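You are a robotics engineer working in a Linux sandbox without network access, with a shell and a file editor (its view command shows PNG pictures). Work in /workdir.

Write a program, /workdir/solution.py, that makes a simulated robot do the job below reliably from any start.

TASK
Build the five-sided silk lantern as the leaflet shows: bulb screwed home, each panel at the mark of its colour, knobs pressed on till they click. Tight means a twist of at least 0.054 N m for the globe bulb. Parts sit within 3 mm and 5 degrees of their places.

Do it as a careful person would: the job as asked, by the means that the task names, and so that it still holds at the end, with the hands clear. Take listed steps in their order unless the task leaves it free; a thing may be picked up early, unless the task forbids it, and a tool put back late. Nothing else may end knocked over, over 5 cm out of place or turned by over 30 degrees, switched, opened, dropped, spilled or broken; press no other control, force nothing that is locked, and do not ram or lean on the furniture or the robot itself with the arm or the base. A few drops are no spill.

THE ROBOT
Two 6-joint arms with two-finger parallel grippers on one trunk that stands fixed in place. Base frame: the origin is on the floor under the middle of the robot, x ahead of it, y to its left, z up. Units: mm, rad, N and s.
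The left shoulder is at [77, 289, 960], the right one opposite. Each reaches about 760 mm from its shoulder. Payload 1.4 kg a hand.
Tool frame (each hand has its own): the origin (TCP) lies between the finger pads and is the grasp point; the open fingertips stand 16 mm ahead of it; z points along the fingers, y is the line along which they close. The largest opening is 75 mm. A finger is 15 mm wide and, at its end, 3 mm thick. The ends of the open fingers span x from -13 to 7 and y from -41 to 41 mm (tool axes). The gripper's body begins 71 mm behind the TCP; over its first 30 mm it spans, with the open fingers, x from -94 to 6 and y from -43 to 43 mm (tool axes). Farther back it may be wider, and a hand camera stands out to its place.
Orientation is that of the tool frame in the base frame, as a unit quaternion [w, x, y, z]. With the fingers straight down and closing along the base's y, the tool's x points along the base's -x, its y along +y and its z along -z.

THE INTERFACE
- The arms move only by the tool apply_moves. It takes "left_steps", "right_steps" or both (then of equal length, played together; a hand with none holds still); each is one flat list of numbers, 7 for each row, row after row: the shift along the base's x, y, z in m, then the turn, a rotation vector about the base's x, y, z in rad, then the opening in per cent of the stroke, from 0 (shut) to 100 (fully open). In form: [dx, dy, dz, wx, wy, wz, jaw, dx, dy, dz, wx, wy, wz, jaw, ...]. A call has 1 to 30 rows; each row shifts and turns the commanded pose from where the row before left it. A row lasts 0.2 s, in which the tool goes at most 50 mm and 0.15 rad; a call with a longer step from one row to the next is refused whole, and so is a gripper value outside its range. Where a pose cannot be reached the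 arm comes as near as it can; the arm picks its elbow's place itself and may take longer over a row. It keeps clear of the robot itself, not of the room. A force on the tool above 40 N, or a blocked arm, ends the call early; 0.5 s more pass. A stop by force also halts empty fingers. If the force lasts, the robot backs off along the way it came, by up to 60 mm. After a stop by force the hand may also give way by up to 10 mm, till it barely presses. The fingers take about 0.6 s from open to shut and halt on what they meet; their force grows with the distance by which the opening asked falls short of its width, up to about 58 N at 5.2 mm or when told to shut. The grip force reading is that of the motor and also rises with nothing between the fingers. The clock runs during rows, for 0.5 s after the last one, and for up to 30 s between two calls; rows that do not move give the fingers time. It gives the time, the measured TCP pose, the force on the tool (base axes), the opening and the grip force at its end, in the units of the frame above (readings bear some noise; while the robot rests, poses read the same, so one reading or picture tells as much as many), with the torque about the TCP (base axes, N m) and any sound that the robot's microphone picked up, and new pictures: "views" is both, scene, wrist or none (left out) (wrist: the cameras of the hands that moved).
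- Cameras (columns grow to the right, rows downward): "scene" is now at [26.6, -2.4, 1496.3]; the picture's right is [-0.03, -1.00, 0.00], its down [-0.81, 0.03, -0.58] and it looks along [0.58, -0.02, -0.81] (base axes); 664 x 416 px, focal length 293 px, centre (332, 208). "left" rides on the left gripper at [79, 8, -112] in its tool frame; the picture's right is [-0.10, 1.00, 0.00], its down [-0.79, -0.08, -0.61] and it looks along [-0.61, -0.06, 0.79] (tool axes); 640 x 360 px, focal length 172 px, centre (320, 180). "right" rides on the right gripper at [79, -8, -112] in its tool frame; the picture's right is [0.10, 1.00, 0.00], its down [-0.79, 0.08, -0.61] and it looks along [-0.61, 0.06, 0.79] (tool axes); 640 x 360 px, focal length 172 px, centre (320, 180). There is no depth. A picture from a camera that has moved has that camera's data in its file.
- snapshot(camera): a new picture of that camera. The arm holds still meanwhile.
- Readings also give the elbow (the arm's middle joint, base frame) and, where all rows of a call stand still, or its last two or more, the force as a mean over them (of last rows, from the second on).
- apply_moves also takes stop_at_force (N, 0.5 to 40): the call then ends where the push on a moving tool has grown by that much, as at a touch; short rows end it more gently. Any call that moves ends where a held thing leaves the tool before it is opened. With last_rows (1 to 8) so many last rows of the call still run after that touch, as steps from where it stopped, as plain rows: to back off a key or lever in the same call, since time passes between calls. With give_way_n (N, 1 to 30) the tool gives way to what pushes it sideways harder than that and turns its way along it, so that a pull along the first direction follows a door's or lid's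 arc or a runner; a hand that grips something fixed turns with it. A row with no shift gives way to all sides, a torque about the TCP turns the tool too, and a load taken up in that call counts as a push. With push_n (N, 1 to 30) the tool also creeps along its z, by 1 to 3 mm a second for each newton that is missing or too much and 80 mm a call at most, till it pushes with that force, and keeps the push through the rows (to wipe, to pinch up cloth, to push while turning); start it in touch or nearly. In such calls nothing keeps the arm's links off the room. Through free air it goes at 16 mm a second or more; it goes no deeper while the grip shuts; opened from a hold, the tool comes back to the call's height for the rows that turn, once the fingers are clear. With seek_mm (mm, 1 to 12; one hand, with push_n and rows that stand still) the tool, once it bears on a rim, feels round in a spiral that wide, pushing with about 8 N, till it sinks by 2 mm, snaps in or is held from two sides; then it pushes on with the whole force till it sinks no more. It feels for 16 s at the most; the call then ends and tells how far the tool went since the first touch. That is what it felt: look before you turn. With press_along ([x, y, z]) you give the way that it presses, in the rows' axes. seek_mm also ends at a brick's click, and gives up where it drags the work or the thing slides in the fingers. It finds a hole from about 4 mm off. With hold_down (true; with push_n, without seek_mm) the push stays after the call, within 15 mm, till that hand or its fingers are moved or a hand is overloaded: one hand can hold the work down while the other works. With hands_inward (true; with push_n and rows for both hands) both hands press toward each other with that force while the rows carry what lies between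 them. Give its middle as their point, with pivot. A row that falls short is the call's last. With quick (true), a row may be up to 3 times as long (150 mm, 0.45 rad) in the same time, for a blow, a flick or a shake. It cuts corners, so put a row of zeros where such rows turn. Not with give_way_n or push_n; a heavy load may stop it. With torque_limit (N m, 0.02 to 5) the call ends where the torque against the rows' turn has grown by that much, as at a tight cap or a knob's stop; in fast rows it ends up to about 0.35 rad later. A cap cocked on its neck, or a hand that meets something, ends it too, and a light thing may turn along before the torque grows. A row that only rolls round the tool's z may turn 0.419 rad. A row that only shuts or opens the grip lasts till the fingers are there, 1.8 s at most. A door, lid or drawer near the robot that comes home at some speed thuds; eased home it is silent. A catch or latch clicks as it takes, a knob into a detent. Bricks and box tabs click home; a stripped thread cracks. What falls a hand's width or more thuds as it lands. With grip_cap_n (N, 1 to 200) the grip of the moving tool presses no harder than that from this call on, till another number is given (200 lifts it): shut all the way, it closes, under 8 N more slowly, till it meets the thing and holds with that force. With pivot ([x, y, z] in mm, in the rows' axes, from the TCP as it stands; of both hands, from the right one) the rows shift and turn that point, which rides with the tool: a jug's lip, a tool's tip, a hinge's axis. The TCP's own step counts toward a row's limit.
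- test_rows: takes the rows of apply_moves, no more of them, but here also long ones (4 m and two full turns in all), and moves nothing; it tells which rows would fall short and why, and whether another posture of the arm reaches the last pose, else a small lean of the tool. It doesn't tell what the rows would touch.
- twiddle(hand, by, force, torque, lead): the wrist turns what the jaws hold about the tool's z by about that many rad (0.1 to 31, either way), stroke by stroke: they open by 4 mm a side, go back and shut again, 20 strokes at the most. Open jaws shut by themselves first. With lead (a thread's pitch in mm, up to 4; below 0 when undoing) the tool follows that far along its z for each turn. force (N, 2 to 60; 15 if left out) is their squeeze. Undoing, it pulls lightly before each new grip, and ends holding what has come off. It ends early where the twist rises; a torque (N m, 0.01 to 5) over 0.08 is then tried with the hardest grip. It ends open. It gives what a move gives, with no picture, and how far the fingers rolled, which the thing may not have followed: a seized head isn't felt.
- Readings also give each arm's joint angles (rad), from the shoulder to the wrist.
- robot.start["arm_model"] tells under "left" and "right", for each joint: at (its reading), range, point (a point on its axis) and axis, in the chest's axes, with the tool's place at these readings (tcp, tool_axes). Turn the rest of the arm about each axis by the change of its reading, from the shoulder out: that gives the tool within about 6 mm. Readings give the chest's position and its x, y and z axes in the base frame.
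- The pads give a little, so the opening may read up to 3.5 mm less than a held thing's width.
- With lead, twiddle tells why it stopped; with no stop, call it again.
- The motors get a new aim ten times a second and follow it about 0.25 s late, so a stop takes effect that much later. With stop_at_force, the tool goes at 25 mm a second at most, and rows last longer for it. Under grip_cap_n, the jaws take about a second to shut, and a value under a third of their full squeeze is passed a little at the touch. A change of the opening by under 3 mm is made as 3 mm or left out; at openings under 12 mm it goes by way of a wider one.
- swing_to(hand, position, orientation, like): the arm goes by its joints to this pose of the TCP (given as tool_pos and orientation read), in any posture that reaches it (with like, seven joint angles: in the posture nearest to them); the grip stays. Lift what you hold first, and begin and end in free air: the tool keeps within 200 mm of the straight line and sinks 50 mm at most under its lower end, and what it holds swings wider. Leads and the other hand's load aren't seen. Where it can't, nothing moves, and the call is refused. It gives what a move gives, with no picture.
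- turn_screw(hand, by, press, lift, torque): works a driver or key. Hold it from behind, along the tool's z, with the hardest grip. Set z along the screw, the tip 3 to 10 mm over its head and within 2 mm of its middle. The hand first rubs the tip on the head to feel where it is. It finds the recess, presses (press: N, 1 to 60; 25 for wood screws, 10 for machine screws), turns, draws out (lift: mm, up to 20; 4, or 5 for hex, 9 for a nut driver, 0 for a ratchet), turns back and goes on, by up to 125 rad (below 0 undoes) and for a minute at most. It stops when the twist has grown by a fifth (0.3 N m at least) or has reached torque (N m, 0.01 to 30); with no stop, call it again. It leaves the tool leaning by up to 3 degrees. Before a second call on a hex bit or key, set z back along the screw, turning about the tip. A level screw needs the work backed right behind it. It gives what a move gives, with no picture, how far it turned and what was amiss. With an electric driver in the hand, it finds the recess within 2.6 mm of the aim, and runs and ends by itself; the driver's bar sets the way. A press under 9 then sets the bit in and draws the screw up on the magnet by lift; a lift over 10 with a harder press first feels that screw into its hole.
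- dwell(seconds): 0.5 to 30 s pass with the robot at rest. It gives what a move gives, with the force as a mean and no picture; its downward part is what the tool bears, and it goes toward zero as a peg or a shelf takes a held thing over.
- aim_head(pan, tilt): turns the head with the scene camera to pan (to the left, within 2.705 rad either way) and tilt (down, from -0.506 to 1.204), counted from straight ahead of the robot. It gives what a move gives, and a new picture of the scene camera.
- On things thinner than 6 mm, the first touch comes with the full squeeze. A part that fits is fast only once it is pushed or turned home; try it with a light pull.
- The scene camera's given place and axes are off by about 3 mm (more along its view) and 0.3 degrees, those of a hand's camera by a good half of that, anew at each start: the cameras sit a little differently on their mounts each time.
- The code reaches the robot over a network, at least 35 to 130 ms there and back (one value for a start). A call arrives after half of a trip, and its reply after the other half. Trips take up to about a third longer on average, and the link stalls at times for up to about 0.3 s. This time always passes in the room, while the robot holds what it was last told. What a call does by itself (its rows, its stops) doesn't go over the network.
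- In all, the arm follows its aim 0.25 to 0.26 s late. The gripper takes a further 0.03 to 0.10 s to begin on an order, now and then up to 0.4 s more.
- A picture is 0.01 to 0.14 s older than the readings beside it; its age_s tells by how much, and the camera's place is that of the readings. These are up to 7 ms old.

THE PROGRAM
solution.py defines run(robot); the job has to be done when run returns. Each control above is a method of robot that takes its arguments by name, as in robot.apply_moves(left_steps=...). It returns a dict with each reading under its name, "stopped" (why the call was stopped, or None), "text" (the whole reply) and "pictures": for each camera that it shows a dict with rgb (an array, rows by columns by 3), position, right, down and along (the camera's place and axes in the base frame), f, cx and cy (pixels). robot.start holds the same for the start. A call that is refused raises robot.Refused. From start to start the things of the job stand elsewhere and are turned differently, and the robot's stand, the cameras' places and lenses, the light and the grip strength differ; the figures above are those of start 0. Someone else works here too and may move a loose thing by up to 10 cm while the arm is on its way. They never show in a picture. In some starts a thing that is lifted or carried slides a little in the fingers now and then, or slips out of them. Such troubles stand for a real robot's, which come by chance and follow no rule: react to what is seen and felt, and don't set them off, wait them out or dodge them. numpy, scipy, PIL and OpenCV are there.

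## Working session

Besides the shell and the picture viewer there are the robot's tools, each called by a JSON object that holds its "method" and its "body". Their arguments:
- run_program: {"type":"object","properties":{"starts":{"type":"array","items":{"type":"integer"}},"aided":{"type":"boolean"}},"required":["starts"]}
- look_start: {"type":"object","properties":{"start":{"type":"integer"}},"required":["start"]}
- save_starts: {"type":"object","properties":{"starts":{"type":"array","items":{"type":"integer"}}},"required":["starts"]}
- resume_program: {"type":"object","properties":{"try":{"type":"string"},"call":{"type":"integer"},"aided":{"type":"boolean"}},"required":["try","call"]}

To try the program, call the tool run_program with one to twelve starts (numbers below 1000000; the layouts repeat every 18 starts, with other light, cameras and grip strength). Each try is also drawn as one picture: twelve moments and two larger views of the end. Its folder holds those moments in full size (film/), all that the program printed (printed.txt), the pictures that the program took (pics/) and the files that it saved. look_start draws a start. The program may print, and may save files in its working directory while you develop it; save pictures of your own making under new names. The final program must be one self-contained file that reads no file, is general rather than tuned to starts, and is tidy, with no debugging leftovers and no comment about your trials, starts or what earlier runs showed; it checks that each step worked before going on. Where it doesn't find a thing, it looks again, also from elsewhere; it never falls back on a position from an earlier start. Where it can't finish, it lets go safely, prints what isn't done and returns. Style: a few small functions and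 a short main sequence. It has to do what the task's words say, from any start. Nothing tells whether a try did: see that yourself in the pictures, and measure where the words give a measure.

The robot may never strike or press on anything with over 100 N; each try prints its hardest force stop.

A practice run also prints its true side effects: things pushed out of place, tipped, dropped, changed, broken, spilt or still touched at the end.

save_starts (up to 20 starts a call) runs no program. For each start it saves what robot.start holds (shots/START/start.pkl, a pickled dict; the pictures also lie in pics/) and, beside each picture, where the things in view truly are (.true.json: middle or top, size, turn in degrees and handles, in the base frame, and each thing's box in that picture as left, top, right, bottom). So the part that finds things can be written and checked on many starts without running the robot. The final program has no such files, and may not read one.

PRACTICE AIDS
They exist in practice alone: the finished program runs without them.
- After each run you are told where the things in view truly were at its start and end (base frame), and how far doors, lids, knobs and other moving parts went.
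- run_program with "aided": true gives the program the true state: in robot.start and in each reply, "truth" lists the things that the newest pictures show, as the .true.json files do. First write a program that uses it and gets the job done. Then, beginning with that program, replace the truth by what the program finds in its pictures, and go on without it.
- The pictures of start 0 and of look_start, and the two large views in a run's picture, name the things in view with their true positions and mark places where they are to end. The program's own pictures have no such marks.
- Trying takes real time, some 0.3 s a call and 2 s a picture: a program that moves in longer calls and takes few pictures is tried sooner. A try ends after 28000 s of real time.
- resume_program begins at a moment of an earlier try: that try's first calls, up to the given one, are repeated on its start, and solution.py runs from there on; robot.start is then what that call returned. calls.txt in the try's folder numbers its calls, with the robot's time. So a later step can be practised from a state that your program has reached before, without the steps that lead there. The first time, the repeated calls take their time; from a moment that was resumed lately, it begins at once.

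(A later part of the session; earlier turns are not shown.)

```bash
cd /workdir; cat src/p5_room.py src/p6_survey.py src/p7_plan.py
```

```text
# ---------------------------------------------------------------- the room, and ways through it

# Balls that cover an arm: the link that carries each, its centre there and its radius.
ARM_BALLS = np.array([[2, 10, 0, 20, 55], [2, 120, 0, 60, 40], [2, 185, 0, 60, 40], [3, 0, 0, 0, 42], [4, 48, 0, 0, 38], [4, -20, 0, 0, 34],
                      [6, -44, 0, -135, 38], [6, 35, 0, -122, 26], [6, 84, 0, -120, 28],
                      *[[6, x, y, -92, 24] for x in (-74, -44, -14) for y in (-28, 28)]])
# Sections of a finger: height in the tool frame, thickness, and where its back edge is.
FINGER = ((14.5, 3, -6), (8, 4.5, -9), (0, 6, -14), (-10, 8.5, -21), (-20, 12, -32), (-32, 17, -45), (-48, 23, -62))
FINGERTIP = np.array([[-7.0, 0, 16], [6, 0, 16]])
# The robot keeps these wider balls off its trunk.
GUARD_BALLS = np.array([[3, 0, 0, 0, 50], [4, -15, 0, 0, 34], [6, 83, 0, -118, 30],
                        *[[6, x, sign * y, z, r] for sign in (-1, 1)
                          for x, y, z, r in ((-11, 39, -49, 34), (-70, 31, -65, 42), (0, 22, 14, 18))]])
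TRUNK = Shape().body(box_corners((-300, 160), (-430, 430), (600, 860)))
for y in (-300, 300):
    TRUNK.body(np.r_[polygon(12, 58, 800), polygon(12, 58, 1015)] + [60, y, 0])


# How far a thing may be from where it is thought to be: mm and degrees, along and about its own level axes.
FIRM, LOOSE, SEATED = (0.7, 0.7, 0.05, 0.02, 0.02, 0.4), (4, 4, 0.1, 0.05, 0.05, 2), (0.7, 0.7, 1.0, 1.2, 1.2, 0.5)
DRAGGED, ANY_SLIP = (4, 4, 2, 2.5, 2.5, 12), (5, 0.4, 5, 0.2, 4, 0.3)


class Thing:
    """Something in the room. It may stand on another thing; a part also has a kind, and is seated once built in."""

    def __init__(self, name, shape, pose, play=LOOSE, kind=None, on=None):
        self.name, self.shape, self.pose, self.play, self.kind, self.on = name, shape, pose, play, kind, on
        self.racked, self.seated = on is not None, False
        self.unfound = self.origin = self.whereabouts

    @property
    def whereabouts(self):
        return self.pose, self.play, self.on

    @whereabouts.setter
    def whereabouts(self, values):
        self.pose, self.play, self.on = values

    @property
    def root(self):
        return self.on.root if self.on else self

    def doubt(self, play=None):
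        return spread(play or self.play, upright(self.pose[:3, 3], heading(self.pose[:3, 1]) - math.pi / 2))


def arm_balls(opening, load=()):
    """Balls that cover an arm with its fingers, and the points of a load in the tool frame."""
    fingers = [[6, x, sign * (opening + thick) / 2, z, thick / 2]
               for z, thick, back in FINGER for x in np.linspace(back, 6 - thick / 2, 3) for sign in (-1, 1)]
    return np.array([*ARM_BALLS, *fingers, *[[6, *point, 2] for point in load]])


def carried(arm, postures, balls, offsets):
    """Centres and radii of an arm's balls in these postures."""
    frames = np.stack(links(arm.side, postures + offsets[:6]), -3)[..., balls[:, 0].astype(int), :3, :]
    return np.einsum("...ij,...j", frames, np.c_[balls[:, 1:4], np.ones(len(balls))]) + offsets[6:], balls[:, 4]


def bulk(arm):
    """The room that an arm takes up, and needs for going down."""
    centres, radii = carried(arm, arm.q, arm_balls(arm.opening), arm.offsets)
    points = np.vstack([centres + (radii[:, None] + 28) * way for way in unit(box_corners(*[(-1, 0, 1)] * 3))])
    return Thing("arm", Shape().body(np.r_[points, points - 140 * UP]), np.eye(4))


class Room:
    """The two arms, of which one works while the other is parked or looks on, the loose things and the furniture."""

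    def __init__(self, robot):
        self.robot, self.things, self.furniture, self.blanks = robot, [], [], []
        self.left, self.right = self.arms = Arm(robot, "left"), Arm(robot, "right")
        self.left.other, self.right.other = self.right, self.left
        self.parked, self.watched, self.doubt = set(), None, np.zeros((24, 24))
        self.whim, self.random = 0.0, np.random.default_rng(0)

    def add(self, *details, **more):
        self.things.append(Thing(*details, **more))
        return self.things[-1]

    def family(self, thing):
        return [thing] + [rider for other in self.things if other.on is thing for rider in self.family(other)]

    def whole(self, thing, members=None):
        return Group(*[(member.shape, inv(thing.pose) @ member.pose) for member in members or self.family(thing)])

    def move(self, thing, pose):
        change = pose @ inv(thing.pose)
        for member in self.family(thing):
            member.pose = change @ member.pose

    def solids(self, *but, grow=0.7):
        """What may block a camera's view: the things and the hands."""
        hands = [gripper_shape(arm.opening + 1).solids(arm.pose, 1.0) for arm in self.arms]
        return sum([thing.shape.solids(thing.pose, grow) for thing in self.things if thing not in but] + hands, [])

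    def see(self, arm, thing, play=None):
        """Find a thing near its place in the hand's picture; a Kalman filter shares the surprise between it and the arms."""
        if play or thing is not self.watched:
            self.watched, self.doubt = thing, block_diag(self.doubt[:18, :18], thing.doubt(play))
        self.doubt += block_diag(np.diag(np.r_[self.left.drift, self.right.drift]), 0.04 * thing.doubt())
        self.left.drift[:] = self.right.drift[:] = 0
        shows = np.hstack([-each.sway(thing.pose[:3, 3]) * (each is arm) for each in self.arms] + [np.eye(6)])
        firm = [member for member in self.family(thing) if member is thing or member.play[3] < 2.5]
        total, before = shows @ self.doubt @ shows.T, arm.pose
        fit = locate(arm.look(), self.solids(*firm), self.whole(thing, firm), thing.pose, total)
        if fit.good:
            gain = self.doubt @ shows.T @ np.linalg.inv(total)
            for each, change in zip(self.arms, np.split(gain[:18] @ twist_to(thing.pose, fit.pose), 2)):
                each.correct(change)
            self.doubt -= gain @ (total - fit.covariance) @ gain.T
            self.move(thing, arm.pose @ inv(before) @ fit.pose)
        return fit.good

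    def see_held(self, arm, looker, slip):
        """Follow the held part's pose in the fingers; a jump is believed only where it suits the picture much better."""
        part = arm.held
        scene, doubt = (looker.look(), self.solids(part)), spread(slip, arm.pose, part.pose)
        if part.kind is BULBS and looker is not arm:
            starts = arm.pose @ turn(1, np.radians(range(-24, 25, 4))) @ arm.hold
            fits = [Fit(*scene, BARE_BULB, part.pose, doubt, start, (3, 2, 1.5, 1.5)) for start in starts]
        else:
            fits = [Fit(*scene, part.shape, part.pose, doubt / 12, reaches=(2.5, 2, 1.5)),
                    locate(*scene, part.shape, part.pose, doubt, tries=3)]
        fit = max(fits, key=lambda fit: fit.share - 0.04 * min(np.linalg.norm(twist_to(fit.pose, part.pose)), 3))
        found = fit.share > 0.35 and fit.count > 10
        if found:
            part.pose, arm.hold = fit.pose, inv(arm.pose) @ fit.pose
            arm.hold_doubt = np.linalg.inv(fit.information + np.linalg.inv(spread(ANY_SLIP, arm.pose, part.pose)))
        return found

    def clearance(self, arm, postures, opening, load=(), but=(), also=()):
        """For each posture, the gap between the arm and all else; the fingertips may come down to the table."""
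        centres, radii = carried(arm, postures, arm_balls(opening, load), arm.offsets)
        gaps = centres[..., 2] - TABLE + np.where(radii < 4, 12, 0)
        for thing in (*self.things, *self.furniture, *also):
            if thing not in but and thing is not arm.held:
                gaps = np.minimum(gaps, thing.shape.distance(thing.pose, centres))
        guards, widths = carried(arm, postures, GUARD_BALLS, np.zeros(9))
        return np.minimum((gaps - radii).min(-1), (TRUNK.distance(np.eye(4), guards) - widths).min(-1))

    def cost(self, arm, tools, opening, care=4.0, **obstacles):
        """How awkward tool poses are: leaning, near a joint's limit or near things; infinite where impossible.

        A little whim after a setback keeps the next try from being just the same."""
        postures = arm.posture(tools)
        cost = 1 + tools[..., 2, 2] + (0.06 / np.maximum(leeway(postures) - 0.05, 1e-6)) ** 2
        fair = cost < 6
        if fair.any():
            cost[fair] += (care / np.maximum(self.clearance(arm, postures[fair], opening, **obstacles), 1e-6)) ** 2
        return np.where(cost < 12, cost + self.whim * self.random.random(cost.shape), np.inf)

    def waypoints(self, arm, ends):
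        """Batches of postures to pass through: first some above and behind both ends, then ever wider scattered ones."""
        clear = [inverse(arm.side, raised(pose, rise) @ shift(z=-back)) for pose in forward(arm.side, ends)
                 for rise in (0, 60, 130, 200) for back in (0, 80)]
        clear += [end - [0, rise, 0, 0, 0, 0] for end in ends for rise in (0.15, 0.3, 0.5)]
        yield np.array([[swing, *q[1:]] for q in clear for swing in ends[:, 0]])
        for scatter in (0.12, 0.25, 0.4, 0.6):
            yield ends[0] + self.random.uniform(-0.1, 1.1, (100, 1)) * (ends[1] - ends[0]) + self.random.normal(0, scatter, (100, 6))

    def route(self, arm, goal, margin):
        """Postures that lead to the goal posture past everything, from a roadmap that is checked as needed."""
        load = place(arm.hold, arm.held.shape.filling()) if arm.held else ()
        opening = max(arm.opening, 0 if arm.held else arm.jaw)
        also = [bulk(other) for other in self.arms if other is not arm and other.name not in self.parked]
        nodes = ends = np.array([arm.q, goal])
        at_ends, blocked = self.clearance(arm, ends, opening, load, also=also) - 1.5, set()

        def free(postures):
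            allowed = (at_ends + 2.5 * margin * np.abs(postures[:, None] - ends).max(-1)).min(1)
            return self.clearance(arm, postures, opening, load, also=also) > np.minimum(allowed, margin)

        for fresh in self.waypoints(arm, ends):
            nodes = np.r_[nodes, fresh[(leeway(fresh) > 0.05) & free(fresh)]]
            lengths = np.linalg.norm((nodes[:, None] - nodes) * [1, 1, 1, 0.5, 0.5, 0.25], axis=2) + 0.15
            for _ in range(80):
                tolls = 0.1 * np.bincount([node for edge in blocked for node in edge], minlength=len(nodes))
                for a, b in blocked:
                    lengths[a, b] = lengths[b, a] = np.inf
                before, path = dijkstra(lengths + tolls, indices=1, return_predecessors=True)[1], [0]
                while path[-1] != 1 and before[path[-1]] >= 0:
                    path.append(before[path[-1]])
                if path[-1] != 1:
                    break
                bad = [(a, b) for a, b in zip(path, path[1:])
                       if not free(np.linspace(nodes[a], nodes[b], int(lengths[a, b] / 0.025))).all()]
                if not bad:
                    return nodes[path[1:]]
                blocked.update(bad)
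        return None

    def go(self, arm, pose, jaw=None):
        """Take the tool to a pose in free air, with the other arm out of the way."""
        self.park(arm.other)
        self.travel(arm, pose, jaw)

    def park(self, arm):
        if arm.name not in self.parked:
            self.travel(arm, hand_pose((225, 470 * arm.side, 990), 0))
            self.parked.add(arm.name)

    def travel(self, arm, pose, jaw=None):
        arm.jaw, arm.way_out, goal = arm.jaw if jaw is None else jaw, None, arm.posture(pose)
        arm.anchor()
        for margin in (16.0, 8.0) if leeway(goal) > 0 else ():
            path = self.route(arm, goal, margin)
            if path is not None:
                self.parked.discard(arm.name)
                return arm.follow([q for q in path for _ in range(2)][:-1])
        raise Setback("no way for the %s arm" % arm.name)


# ---------------------------------------------------------------- finding the parts

AWAY = upright((5000, 0, TABLE))
CLEAR = {"base": 0.25, "ring": 0.35, "panel rack": 0.05, "post rack": 0.12, "bulb": 0.25, "holder": 0.12, "knob": 0.27}
WARY = 1.5
Find = namedtuple("Find", "clarity pose")


def stock(room):
    """Enter all the things of the job, as yet far away."""
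    room.base = room.add("base", BASE, AWAY, FIRM, BASES)
    room.ring = room.add("ring", RING, AWAY, kind=RINGS)
    rack = room.add("panel rack", PANEL_RACK, AWAY)
    room.panels = [room.add("panel", PANELS["silk"], AWAY @ slot, (0.5, 1, 0.3, 3, 0.2, 1), SILKS, rack) for slot in PANEL_SLOTS]
    rack = room.add("post rack", POST_RACK, AWAY)
    room.posts = [room.add("post", POST, AWAY @ bore, (1, 1, 0.3, 2, 2, 1), POSTS, rack) for bore in POST_BORES]
    room.bulb = room.add("bulb", BULB, AWAY @ LYING_BULB, (5, 5, 0.2, 0.1, 0.5, 8), BULBS)
    room.holder = room.add("holder", HOLDER, AWAY)
    room.knobs = [room.add("knob", KNOB, AWAY, kind=KNOBS) for _ in range(5)]


def missing(room):
    return [thing for thing in room.things if thing.on is None and thing.pose[0, 3] > 2000]


def head_picture(room, pan=0.0, tilt=1.0):
    for arm in room.arms:
        room.park(arm)
    return Picture(room.robot.aim_head(pan=pan, tilt=tilt)["pictures"]["scene"])


def best_fit(picture, shape, poses, others=(), blanks=()):
    """The best pose near any of these, and how clearly the shape shows there; places that drew a blank count for less."""
    found = [Find(0.0, AWAY)]
    for pose in poses:
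        fit = locate(picture, others, shape, pose, spread((5, 5, 0.1, 0.05, 0.05, 4)), 0.7, 2)
        outline = shape.outline(fit.pose, picture.eye, others)
        clarity = fit.share * scores(picture, outline, fit.pose[:3, 3], np.zeros((1, 6)), (1.5, 2.5))[0]
        found.append(Find(clarity * 0.7 ** sum(near(fit.pose, blank, 12, 360) for blank in blanks), fit.pose))
    return max(found, key=lambda find: find.clarity)


def find_table(room, picture):
    """Find the leaflet, and from it the table's corner and the furniture."""
    cells = [upright((x, y, TABLE), rad(yaw)) for x in range(350, 900, 100) for y in range(50, 750, 100)
             for yaw in range(-18, 19, 6)]
    leaflet = best_fit(picture, LEAFLET, scan(picture, LEAFLET, cells, 10)[:4]).pose
    room.table = locate(picture, TRUNK.solids(np.eye(4), 5), TABLE_TOP, leaflet @ shift(-342, 25), spread((12, 15, 0.1, 0.05, 0.05, 2))).pose
    room.furniture += [Thing("leaflet", LEAFLET_STAND, leaflet), Thing("furniture", furniture_shape(), room.table)]


def table_gaps(room, points, but=()):
    """How far points on the table are from its edges and from other things."""
    x, y, _ = np.moveaxis(place(inv(room.table), points), -1, 0)
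    gaps = [thing.shape.distance(thing.pose, points + 8 * UP) for thing in room.things + room.furniture if thing not in but]
    return np.min([*gaps, x + 22, 18 - y], 0)


def spot(room, thing, picture):
    """Search the free and open part of the work place for a thing."""
    def allowed(cell, shifts):
        middles = place(cell, np.mean(thing.shape.corners, 0)) + shifts
        return (table_gaps(room, middles * [1, 1, 0] + TABLE * UP, family) > 12) & ~hidden(middles, picture.eye, known)

    rest = shift(*-thing.pose[:2, 3]) @ thing.pose
    yaws = range(0, 360, 12) if rest[2, 2] < 0.9 else [0] if thing.shape in (KNOB, HOLDER) else range(-35, 36, 7)
    family = room.family(thing)
    known = room.solids(*family, *[other for other in room.things if other.root in missing(room)], grow=5)
    shape, others = room.whole(thing), room.solids(*family) + TRUNK.solids(np.eye(4))
    cells = [upright(place(room.table, (x, y, -TABLE)), rad(yaw)) @ rest
             for x in range(30, 400, 100) for y in range(-30, -1000, -100) for yaw in yaws]
    step = 4 if np.ptp(thing.shape.corners) < 100 else 8
    return best_fit(picture, shape, scan(picture, shape, cells, step, others, allowed)[:5], others, room.blanks)


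def believe(room, thing, find, caution=1.0):
    """Take a find for the thing's place if it is clear enough."""
    clear = find.clarity > caution * CLEAR[thing.name]
    if clear and not near(find.pose, thing.pose, 10, 4):
        room.move(thing, find.pose)
    return clear


def colour_votes(picture, patches):
    """How much each patch of points looks like each of the five colours."""
    pixels = picture.pixels(np.array(patches))
    return np.array([picture.likeness(LAYER[colour], pixels).mean(1) for colour in COLOURS]).T


def matched(votes):
    return [COLOURS[k] for k in linear_sum_assignment(np.sqrt(votes), maximize=True)[1]]


def survey(room):
    """Find the furniture and the loose things; the base and the racks have to be known before the hands go near."""
    picture = head_picture(room)
    if not room.things:
        find_table(room, picture)
        stock(room)
    for thing in missing(room):
        if not believe(room, thing, spot(room, thing, picture)) and thing.name in ("base", "panel rack", "post rack"):
            search(room, thing)


# ---------------------------------------------------------------- choosing an arm and a grasp

STAND_OFF, HOVER, DETOUR = 55.0, 28.0, 2.5
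Move = namedtuple("Move", "cost arm grasp start end")


def in_lantern(pose):
    return pose[2, 3] > TABLE + DECK - 3


def lift_from(pose, kind):
    """How far a part has to rise to come clear of where it stands."""
    return kind.entry + 8 if in_lantern(pose) else kind.lift


def holding_costs(room, arm, part, poses, grasps):
    """How awkward it is to take or leave a part, for each of its poses and each grasp."""
    kind, tools, lift = part.kind, poses[:, None] @ grasps, lift_from(poses[0], part.kind)
    costs = np.zeros(tools.shape[:2])
    yielding = [panel for panel in room.panels if kind is SILKS and not panel.seated]
    for poses, opening, most in ((raised(tools, lift), kind.width, np.inf), (tools, kind.opening, np.inf),
                                 (tools, kind.width, np.inf), (tools @ shift(z=-STAND_OFF), kind.opening, np.inf),
                                 (raised(tools, lift + 20), kind.width, 3.0)):
        fair = np.isfinite(costs)
        costs[fair] += np.minimum(room.cost(arm, poses[fair], opening, but=[part, *yielding]), most) / 4
    return costs


def best_move(room, part, start, ends):
    """The least awkward way to take a part from its pose to one of the ends in one grasp, or in the one it is held in."""
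    moves, kind, holders = [], part.kind, [arm for arm in room.arms if arm.held is part]
    ends = (np.reshape(ends, (-1, 1, 4, 4)) @ kind.turns).reshape(-1, 4, 4)
    for arm in holders or room.arms:
        grasps = inv(arm.hold)[None] if holders else kind.grasps
        picks = np.zeros((1, 1)) if holders else holding_costs(room, arm, part, start @ kind.turns, grasps)
        puts = holding_costs(room, arm, part, ends, grasps)
        costs = picks.min(0) + puts.min(0)
        k = costs.argmin()
        moves.append(Move(costs[k], arm, grasps[k], start @ kind.turns[picks[:, k].argmin()], ends[puts[:, k].argmin()]))
    return min(moves, key=lambda move: move.cost)


def vacant(room, host, seats):
    taken = [thing.pose[:3, 3] for thing in room.things if thing.seated]
    return [at for at in seats if np.linalg.norm(taken - (host.pose @ at)[:3, 3], axis=1).min() > 6]


def stops(room, part):
    """Poses in which a part can be left to be taken anew: a panel between other posts, a post turned where it stands,
    anything else on open table between the arms."""
    if part.kind is SILKS:
        return [room.base.pose @ at for at in vacant(room, room.base, [side(k) for k in range(5)])]
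    if part.kind is POSTS:
        return [part.pose @ turn(2, rad(angle)) for angle in (-90, -60, 60, 90) if part.on]
    points, chosen = box_corners(range(230, 580, 20), range(-160, 500, 20), [TABLE]), []
    gaps = table_gaps(room, points, [part]) - np.ptp(part.shape.corners) / 2
    costs = np.hypot(points[:, 0], np.abs(points[:, 1]) + 300) - 4 * np.minimum(gaps, 45)
    for k in costs.argsort():
        if gaps[k] > 10 and all(np.linalg.norm(points[k] - other) > 90 for other in chosen):
            chosen.append(points[k])
    rest = part.unfound[0]
    rest = shift(*-place(rest, np.mean(part.shape.corners, 0))[:2]) @ rest
    return [upright((*point[:2], 0), rad(yaw)) @ rest
            for point in chosen[:4] for yaw in range(0, 360, 60 if part.kind is BULBS else 360)]


def next_move(room, part, seats):
    """The move to a seat if one grasp will do, else the move to a stop on the way."""
    direct = best_move(room, part, part.pose, seats)
    ways = [(direct.cost, direct)]
    for stop in stops(room, part) if direct.cost > DETOUR + 1 else []:
        first = best_move(room, part, part.pose, stop)
        ways.append((DETOUR + first.cost + best_move(room, part, stop, seats).cost, first))
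    cost, move = min(ways, key=lambda way: way[0])
    if cost == np.inf:
        raise Setback("no grasp takes the %s to its place" % part.name, None if move.arm.held else part)
    return move, move is direct


def imagine(room, gone, added):
    """The room without some things and with some others, to plan in."""
    then = copy.copy(room)
    then.things = [thing for thing in room.things if thing not in gone] + added
    return then


def crowded(room, pose):
    """The knobs that the finished lantern, in this pose, would keep the hands from."""
    then = imagine(room, room.things, [Thing("lantern", LANTERN, pose)])
    return [knob for knob in room.knobs if near(knob.pose, pose, 260, 360) and all(
        holding_costs(then, arm, knob, knob.pose @ KNOBS.turns, KNOBS.grasps).min() > 0.7 for arm in room.arms)]


def mark(room, panel):
    return side(room.marks.index(panel.name.split()[0]))


def panel_costs(room, pose):
    """How awkward it would be to set each panel, with the base in this pose and the posts in it."""
    then = imagine(room, room.posts, [Thing("post", POST, pose @ corner(k)) for k in range(5)])
    return [best_move(then, panel, panel.pose, pose @ mark(room, panel)).cost for panel in room.panels]


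def slides(room, facing):
    """Costs and ends of the free slides that leave the base at this angle to the right shoulder, best first.

    The right arm should reach all the base's sides, and the left all its corners."""
    here, shares = room.base.pose[:3, 3], np.linspace(0.2, 1, 9)
    edge = np.vstack([np.linspace(*polygon(5, 106)[[k - 1, k]], 9) for k in range(5)])
    points = box_corners(range(280, 560, 8), range(-220, 120, 8), [TABLE])
    points = np.r_[[here], points[table_gaps(room, points, [room.base]) > 65]]
    right, left = (np.linalg.norm(points[:, :2] - shoulder(side)[:2], axis=1) for side in (-1, 1))
    costs = np.maximum(right - 345, 0) + 0.7 * np.maximum(left - 510, 0) + 0.1 * np.linalg.norm(points - here, axis=1)
    for point, cost in zip(points[costs.argsort()], np.sort(costs)):
        swing = wrapped(heading(shoulder(-1) - point) + facing - heading(room.base.pose[:3, 0]))
        if abs(swing) < rad(105):
            poses = np.array([nudged(room.base.pose, share * np.r_[point - here, 0, 0, swing]) for share in shares])
            gaps = table_gaps(room, place(poses, edge), [room.base]).min(1)
            if np.all(gaps > 12 * shares):
                yield cost / 50 + abs(swing), poses[-1]


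def work_place(room):
    """Where the base is best slid to. An arm cannot lean towards a side that lies square to it, so none may."""
    def awkwardness(option):
        cost, pose = option
        panels = [panel_costs(room, pose @ turn(2, rad(off))) for off in (-3, 0, 3)]
        return cost + np.minimum(panels, 5).sum() / 2 + len(crowded(room, pose))

    options = [(6.0, room.base.pose)]
    for k, angle in itertools.product(range(5), (-27, -20, 20, 27)):
        options += itertools.islice(slides(room, k * FIFTH + rad(angle)), 1)
    return min(options, key=awkwardness)[1]
```

```bash
cd /workdir; cat src/p8_skills.py
```

```text
# ---------------------------------------------------------------- handling the parts

PECKS, SPOTS = 10, box_corners(np.arange(-5, 5.1, 0.5), np.arange(-5, 5.1, 0.5), [0])


def in_hand(room, part):
    return any(arm.held is part for arm in room.arms)


def sight(room, arm, thing, play=None):
    if not room.see(arm, thing, play):
        raise Setback("the %s is not where it was" % thing.name, thing)


def view(room, arm, point, distance, yaws=range(0, 360, 15)):
    """Take a hand to where its camera looks down on a point."""
    tools = hand_poses(point, yaws, range(0, 41, 10)) @ shift(z=-distance)
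    room.go(arm, tools[room.cost(arm, tools, arm.opening, 20.0).argmin()])


def search(room, thing):
    """Look for a thing with the head and, until it shows beyond doubt, with the hands from several places."""
    finds = [spot(room, thing, head_picture(room))]
    for x, y in ((230, 180), (230, 0), (380, 250), (230, -180), (380, -100), (330, -380)):
        if believe(room, thing, finds[-1], WARY):
            return
        arm = room.left if y >= 0 else room.right
        with contextlib.suppress(Setback):
            view(room, arm, (x, y, TABLE), 170)
        finds.append(spot(room, thing, arm.look()))
    if not believe(room, thing, max(finds, key=lambda find: find.clarity)):
        room.blanks.clear()
        raise Setback("the %s is nowhere to be seen" % thing.name)


def size_up(room, bulb):
    """From afar or from its end a lying bulb is little more than its globe: look straight down to see how it points."""
    globe = place(bulb.pose, GLOBE_HEIGHT * UP)
    arm = room.left if globe[1] > 0 else room.right
    tools = hand_poses(globe, range(0, 360, 15), range(0, 41, 10))[:, None] @ turn(2, np.radians(range(-100, 101, 25)))
    tools = tools.reshape(-1, 4, 4) @ shift(-40, 0, -70)
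    steepness = unit(place(tools, arm.mount[:3, 3]) - globe)[:, 2]
    room.go(arm, tools[np.argmin(room.cost(arm, tools, arm.opening, 15.0) - 5 * steepness)])
    believe(room, bulb, spot(room, bulb, arm.look()))
    sight(room, arm, bulb, bulb.play)


def look_on(room, arm):
    """A hand sees a tall part only end on: bring the other one to where it sees the part's side, and what lies below."""
    other, frame = arm.other, upright(arm.held.pose[:3, 3], heading(arm.pose[:3, 1]) - math.pi / 2)
    angles, downs, distances = box_corners(np.radians([*range(-45, 46, 15), *range(135, 226, 15)]), (0.2, 0.6), (190, 240)).T
    eyes = place(frame, np.c_[np.sin(angles), np.cos(angles), downs] * (distances / np.hypot(1, downs))[:, None])
    tools = hand_poses((0, 0, 0), range(0, 360, 15), range(0, 51, 10))
    tools = np.array([shift(*eye) for eye in eyes])[:, None] @ tools @ shift(*-other.mount[:3, 3])
    points = place(inv(tools), place(frame, box_corners((-45, 0, 45), [0], (-110, -40, 30, 110))))
    ahead = place(inv(other.mount), points)
    blocked = hidden(points.reshape(-1, 3), other.mount[:3, 3], gripper_shape(other.opening).solids(np.eye(4), 3))
    seen = np.all(np.abs(ahead[..., :2]) < ahead[..., 2:] * [1.6, 0.95], -1) & ~blocked.reshape(points.shape[:-1])
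    costs = 8 * (1 - seen.mean(-1)) + (2 * np.sin(angles) ** 2 + distances / 100)[:, None]
    fair = seen.mean(-1) > 0.7
    costs = costs[fair] + room.cost(other, tools[fair], other.opening, 30.0, also=[bulk(arm)])
    for k in costs.argsort()[:min(3, np.isfinite(costs).sum())]:
        if room.route(other, other.posture(tools[fair][k]), 16.0) is not None:
            return room.travel(other, tools[fair][k])


def approach(room, arm, part, grasp, distance, must_see):
    if part.on:
        sight(room, arm, part.on)
    if must_see:
        sight(room, arm, part)
    else:
        room.see(arm, part)
    goal = part.pose @ grasp @ shift(z=-distance)
    arm.glide(goal, 12 if distance else 6)
    arm.settle(goal, 1.5 if distance else 1.0)


def feel_table(arm):
    """Touch the table with the fingertips, which tells the hand's height better than the sight of a small thing."""
    for _ in range(3):
        before = arm.pose[2, 3]
        arm.dip(7)
        if arm.pose[2, 3] > before - 5:
            arm.correct(np.eye(9)[8] * (TABLE - place(arm.pose, FINGERTIP)[:, 2].min()))
            return arm.dip(-5)


def close_in(room, arm, part, grasp):
    """Bring the open hand to a grasp, given in the part's frame, looking at the part on the way."""
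    room.go(arm, part.pose @ grasp @ shift(z=-STAND_OFF), part.kind.opening)
    arm.way_out = arm.pose
    for distance in (38.0, 0.0):
        approach(room, arm, part, grasp, distance, must_see=part.kind is not SILKS)
    if part.kind is KNOBS and not part.on:
        feel_table(arm)
        approach(room, arm, part, grasp, 0.0, must_see=False)


def take(room, part, move):
    """Grip a part as the move has it, unless the hand holds it already."""
    arm, kind = move.arm, part.kind
    arm.planned_hold = inv(move.grasp)
    if arm.held:
        return
    part.pose = move.start
    close_in(room, arm, part, move.grasp)
    error = twist_to(np.eye(4), inv(part.pose @ move.grasp) @ arm.pose)
    arm.grip(0, grip_cap_n=kind.squeeze)
    part.origin, arm.clicked = part.whereabouts, False
    arm.held, arm.hold = part, inv(move.grasp @ nudged(np.eye(4), error * [1, 0, 1, 0, 1, 0]))
    if not arm.grips:
        arm.held = None
        raise Setback("the fingers missed the %s" % part.name)
    arm.way_out = raised(arm.pose, lift_from(part.pose, kind))


def let_go(arm, kind):
    arm.held, arm.way_out = None, arm.pose @ shift(z=-STAND_OFF)
    arm.grip(kind.opening)
    arm.withdraw()


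def take_aim(room, arm, host=None, most_turn=8):
    """See afresh how the part sits in the fingers, with the other hand too if it looks on; tell whether the host shows."""
    kind, arm.hold_doubt = arm.held.kind, spread(ANY_SLIP, arm.pose, arm.held.pose)
    if not arm.grips:
        raise Setback("the %s has slipped out" % arm.held.name)
    seen = host is None or room.see(arm, host)
    if kind.slip and not room.see_held(arm, arm, kind.slip):
        room.see_held(arm, arm, 2.5 * np.array(kind.slip))
    if host and arm.other.name not in room.parked and room.see(arm.other, host):
        room.see_held(arm, arm.other, kind.side_slip)
    if not near(arm.hold, arm.planned_hold, np.inf, most_turn):
        raise Setback("the %s has turned in the fingers" % arm.held.name)
    return seen


def height(arm, seat):
    return arm.held.pose[2, 3] - seat[2, 3]


def feel_tip(arm, seat):
    """The held part's tip rests on its seat's rim: correct the part's pose in the way that the picture left open."""
    part = arm.held.pose
    rates = np.r_[UP, np.cross(part[:3, 2] * arm.held.kind.tip, UP)]
    leaning = arm.hold_doubt @ rates
    gap = np.clip(arm.held.kind.entry - height(arm, seat), -3, 3)
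    arm.held.pose = nudged(part, 0.8 * gap * leaning / (rates @ leaning))
    arm.hold = inv(arm.pose) @ arm.held.pose


def peck(arm, seat, belief):
    """Set the held part's tip down where its way in most likely is; if it doesn't go in there, that grows less likely."""
    kind, spot = arm.held.kind, SPOTS[belief.argmax()]
    arm.settle(seat @ shift(*spot + kind.entry * UP) @ inv(arm.hold), 0.6, place(arm.hold, kind.tip * UP), 7, True)
    arm.dip(height(arm, seat) - kind.entry + 2)
    landing = place(inv(seat) @ arm.held.pose, kind.tip * UP)
    arm.dip(6)
    if height(arm, seat) < kind.entry - 4.5:
        return True
    feel_tip(arm, seat)
    trail = np.linspace(landing, place(inv(seat) @ arm.held.pose, kind.tip * UP), 8)
    belief *= 1 - 0.85 * np.exp(-((SPOTS - trail[:, None])[..., :2] ** 2).sum(2).min(0) / 1.5)
    arm.dip(height(arm, seat) - kind.entry - 3)
    return False


def sink(arm, seat):
    """Lower the held part all the way into its seat, stirring where it catches."""
    catches = 0
    while catches < 3:
        before = height(arm, seat)
        arm.glide(raised(seat, max(before - 30, -2)) @ inv(arm.hold), 6)
        if np.linalg.norm(twist_to(seat, arm.held.pose)[:2]) > 7:
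            break
        if height(arm, seat) < 2 or before - 2 < height(arm, seat) < max(5, arm.held.kind.entry / 10):
            return True
        if height(arm, seat) > before - 2:
            arm.stir(raised(seat, before) @ inv(arm.hold), np.zeros(3), 3, rad(2), 4)
            catches += 1
    return arm.clicked


def enter(room, arm, host, at, hover):
    """Peck at the seat until the held part goes in; after every few pecks in vain, rise and take a better aim."""
    kind, across = arm.held.kind, (inv(host.pose @ at) @ arm.pose)[:3, 1]
    belief = np.exp(-((SPOTS ** 2).sum(1) + (SPOTS @ across) ** 2) / 7)
    for attempt in range(PECKS):
        arm.way_out = raised(host.pose @ at, kind.entry + 6) @ inv(arm.hold)
        arm.glide(arm.way_out, 6)
        blocked = arm.force[2] > 3.0
        if not blocked:
            take_aim(room, arm, host)
            if peck(arm, host.pose @ at, belief):
                arm.held.origin = host.pose @ at, SEATED, host
                if sink(arm, host.pose @ at):
                    return
        if blocked or attempt % 3 == 1:
            arm.withdraw()
            arm.glide(hover(), 8)
            if kind.side_slip and arm.other.name in room.parked:
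                look_on(room, arm)
                belief = belief ** 0.3
            take_aim(room, arm, host)
            arm.settle(hover(), 1.5)
    raise Setback("the %s does not go in" % arm.held.name)


def put(room, arm, host, at, entry):
    """Carry the held part to a pose in the host's frame, or in the room's if there is no host, and set it in."""
    def tool(up, aside=0.0):
        return raised((host.pose if host else np.eye(4)) @ at, entry + up) @ shift(y=aside) @ inv(arm.hold)

    arm.withdraw()
    arm.held.on = None
    take_aim(room, arm)
    hovers = [(HOVER, 0), *itertools.product((HOVER, 19, 10), (-22, 22))]
    best = np.argmin(room.cost(arm, np.array([tool(*hover) for hover in hovers]), arm.opening) + [0, 1, 1, 2, 2, 3, 3])
    room.go(arm, tool(*hovers[best]))
    if host and arm.held.kind is BULBS:
        look_on(room, arm)
    if not take_aim(room, arm, host):
        raise Setback("the %s is not where it was" % host.name, host)
    arm.settle(tool(*hovers[best]), 1.5)
    if host:
        enter(room, arm, host, at, lambda: tool(*hovers[best]))
    else:
        sink(arm, at)


def swivel(arm, end):
    """Turn the held part where it stands."""
    arm.glide(raised(end, 1.5) @ inv(arm.hold), 20)
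    arm.settle(raised(end, 1.5) @ inv(arm.hold), 1.0)


def leave(room, part, move):
    """Take a part to a stop on its way, and let go of it there."""
    take(room, part, move)
    if part.kind is POSTS:
        swivel(move.arm, move.end)
    elif in_lantern(move.end):
        at = inv(room.base.pose) @ move.end
        put(room, move.arm, room.base, at, part.kind.entry)
        nestle(move.arm)
        part.whereabouts = room.base.pose @ at, SEATED, room.base
    else:
        put(room, move.arm, None, move.end, 0.0)
        part.play = part.unfound[1]
    let_go(move.arm, part.kind)


def bring(room, part, host, seats):
    """Take a part to the handiest of these seats on the host, leaving it on the way if need be; the hand keeps hold of it."""
    if part.root in missing(room):
        search(room, part.root)
    for _ in range(3):
        if part.kind is BULBS and not (part.on or in_hand(room, part)):
            size_up(room, part)
        move, direct = next_move(room, part, host.pose @ seats)
        if direct:
            at = inv(host.pose) @ move.end
            take(room, part, move)
            put(room, move.arm, host, at, part.kind.entry)
            return move.arm, at
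        leave(room, part, move)
    raise Setback("the %s cannot be taken to its place" % part.name)


def nestle(arm):
    arm.bear(3.0)
    arm.bear(0.0)


def press(arm):
    """Press the held knob down harder and harder, until it clicks or the arm can do no more."""
    with contextlib.suppress(Setback):
        for push in range(8, 27, 3):
            if not arm.clicked:
                arm.bear(push)
    arm.anchor()
    arm.bear(0.0)


def build_in(room, part, host, seats, finish=nestle):
    """Set a part into one of the seats, let go of it, and see that it stays there."""
    arm, at = bring(room, part, host, np.array(seats))
    finish(arm)
    let_go(arm, part.kind)
    part.whereabouts = host.pose @ at, SEATED, host
    if not arm.clicked:
        sight(room, arm, room.base)
        seen = room.see(arm, part) or part.kind is SILKS
        if part.kind is KNOBS or not (seen and near(host.pose @ at, part.pose, 3, 5)):
            raise Setback("the %s is not home" % part.name)
    part.pose, part.seated = host.pose @ at, True
```

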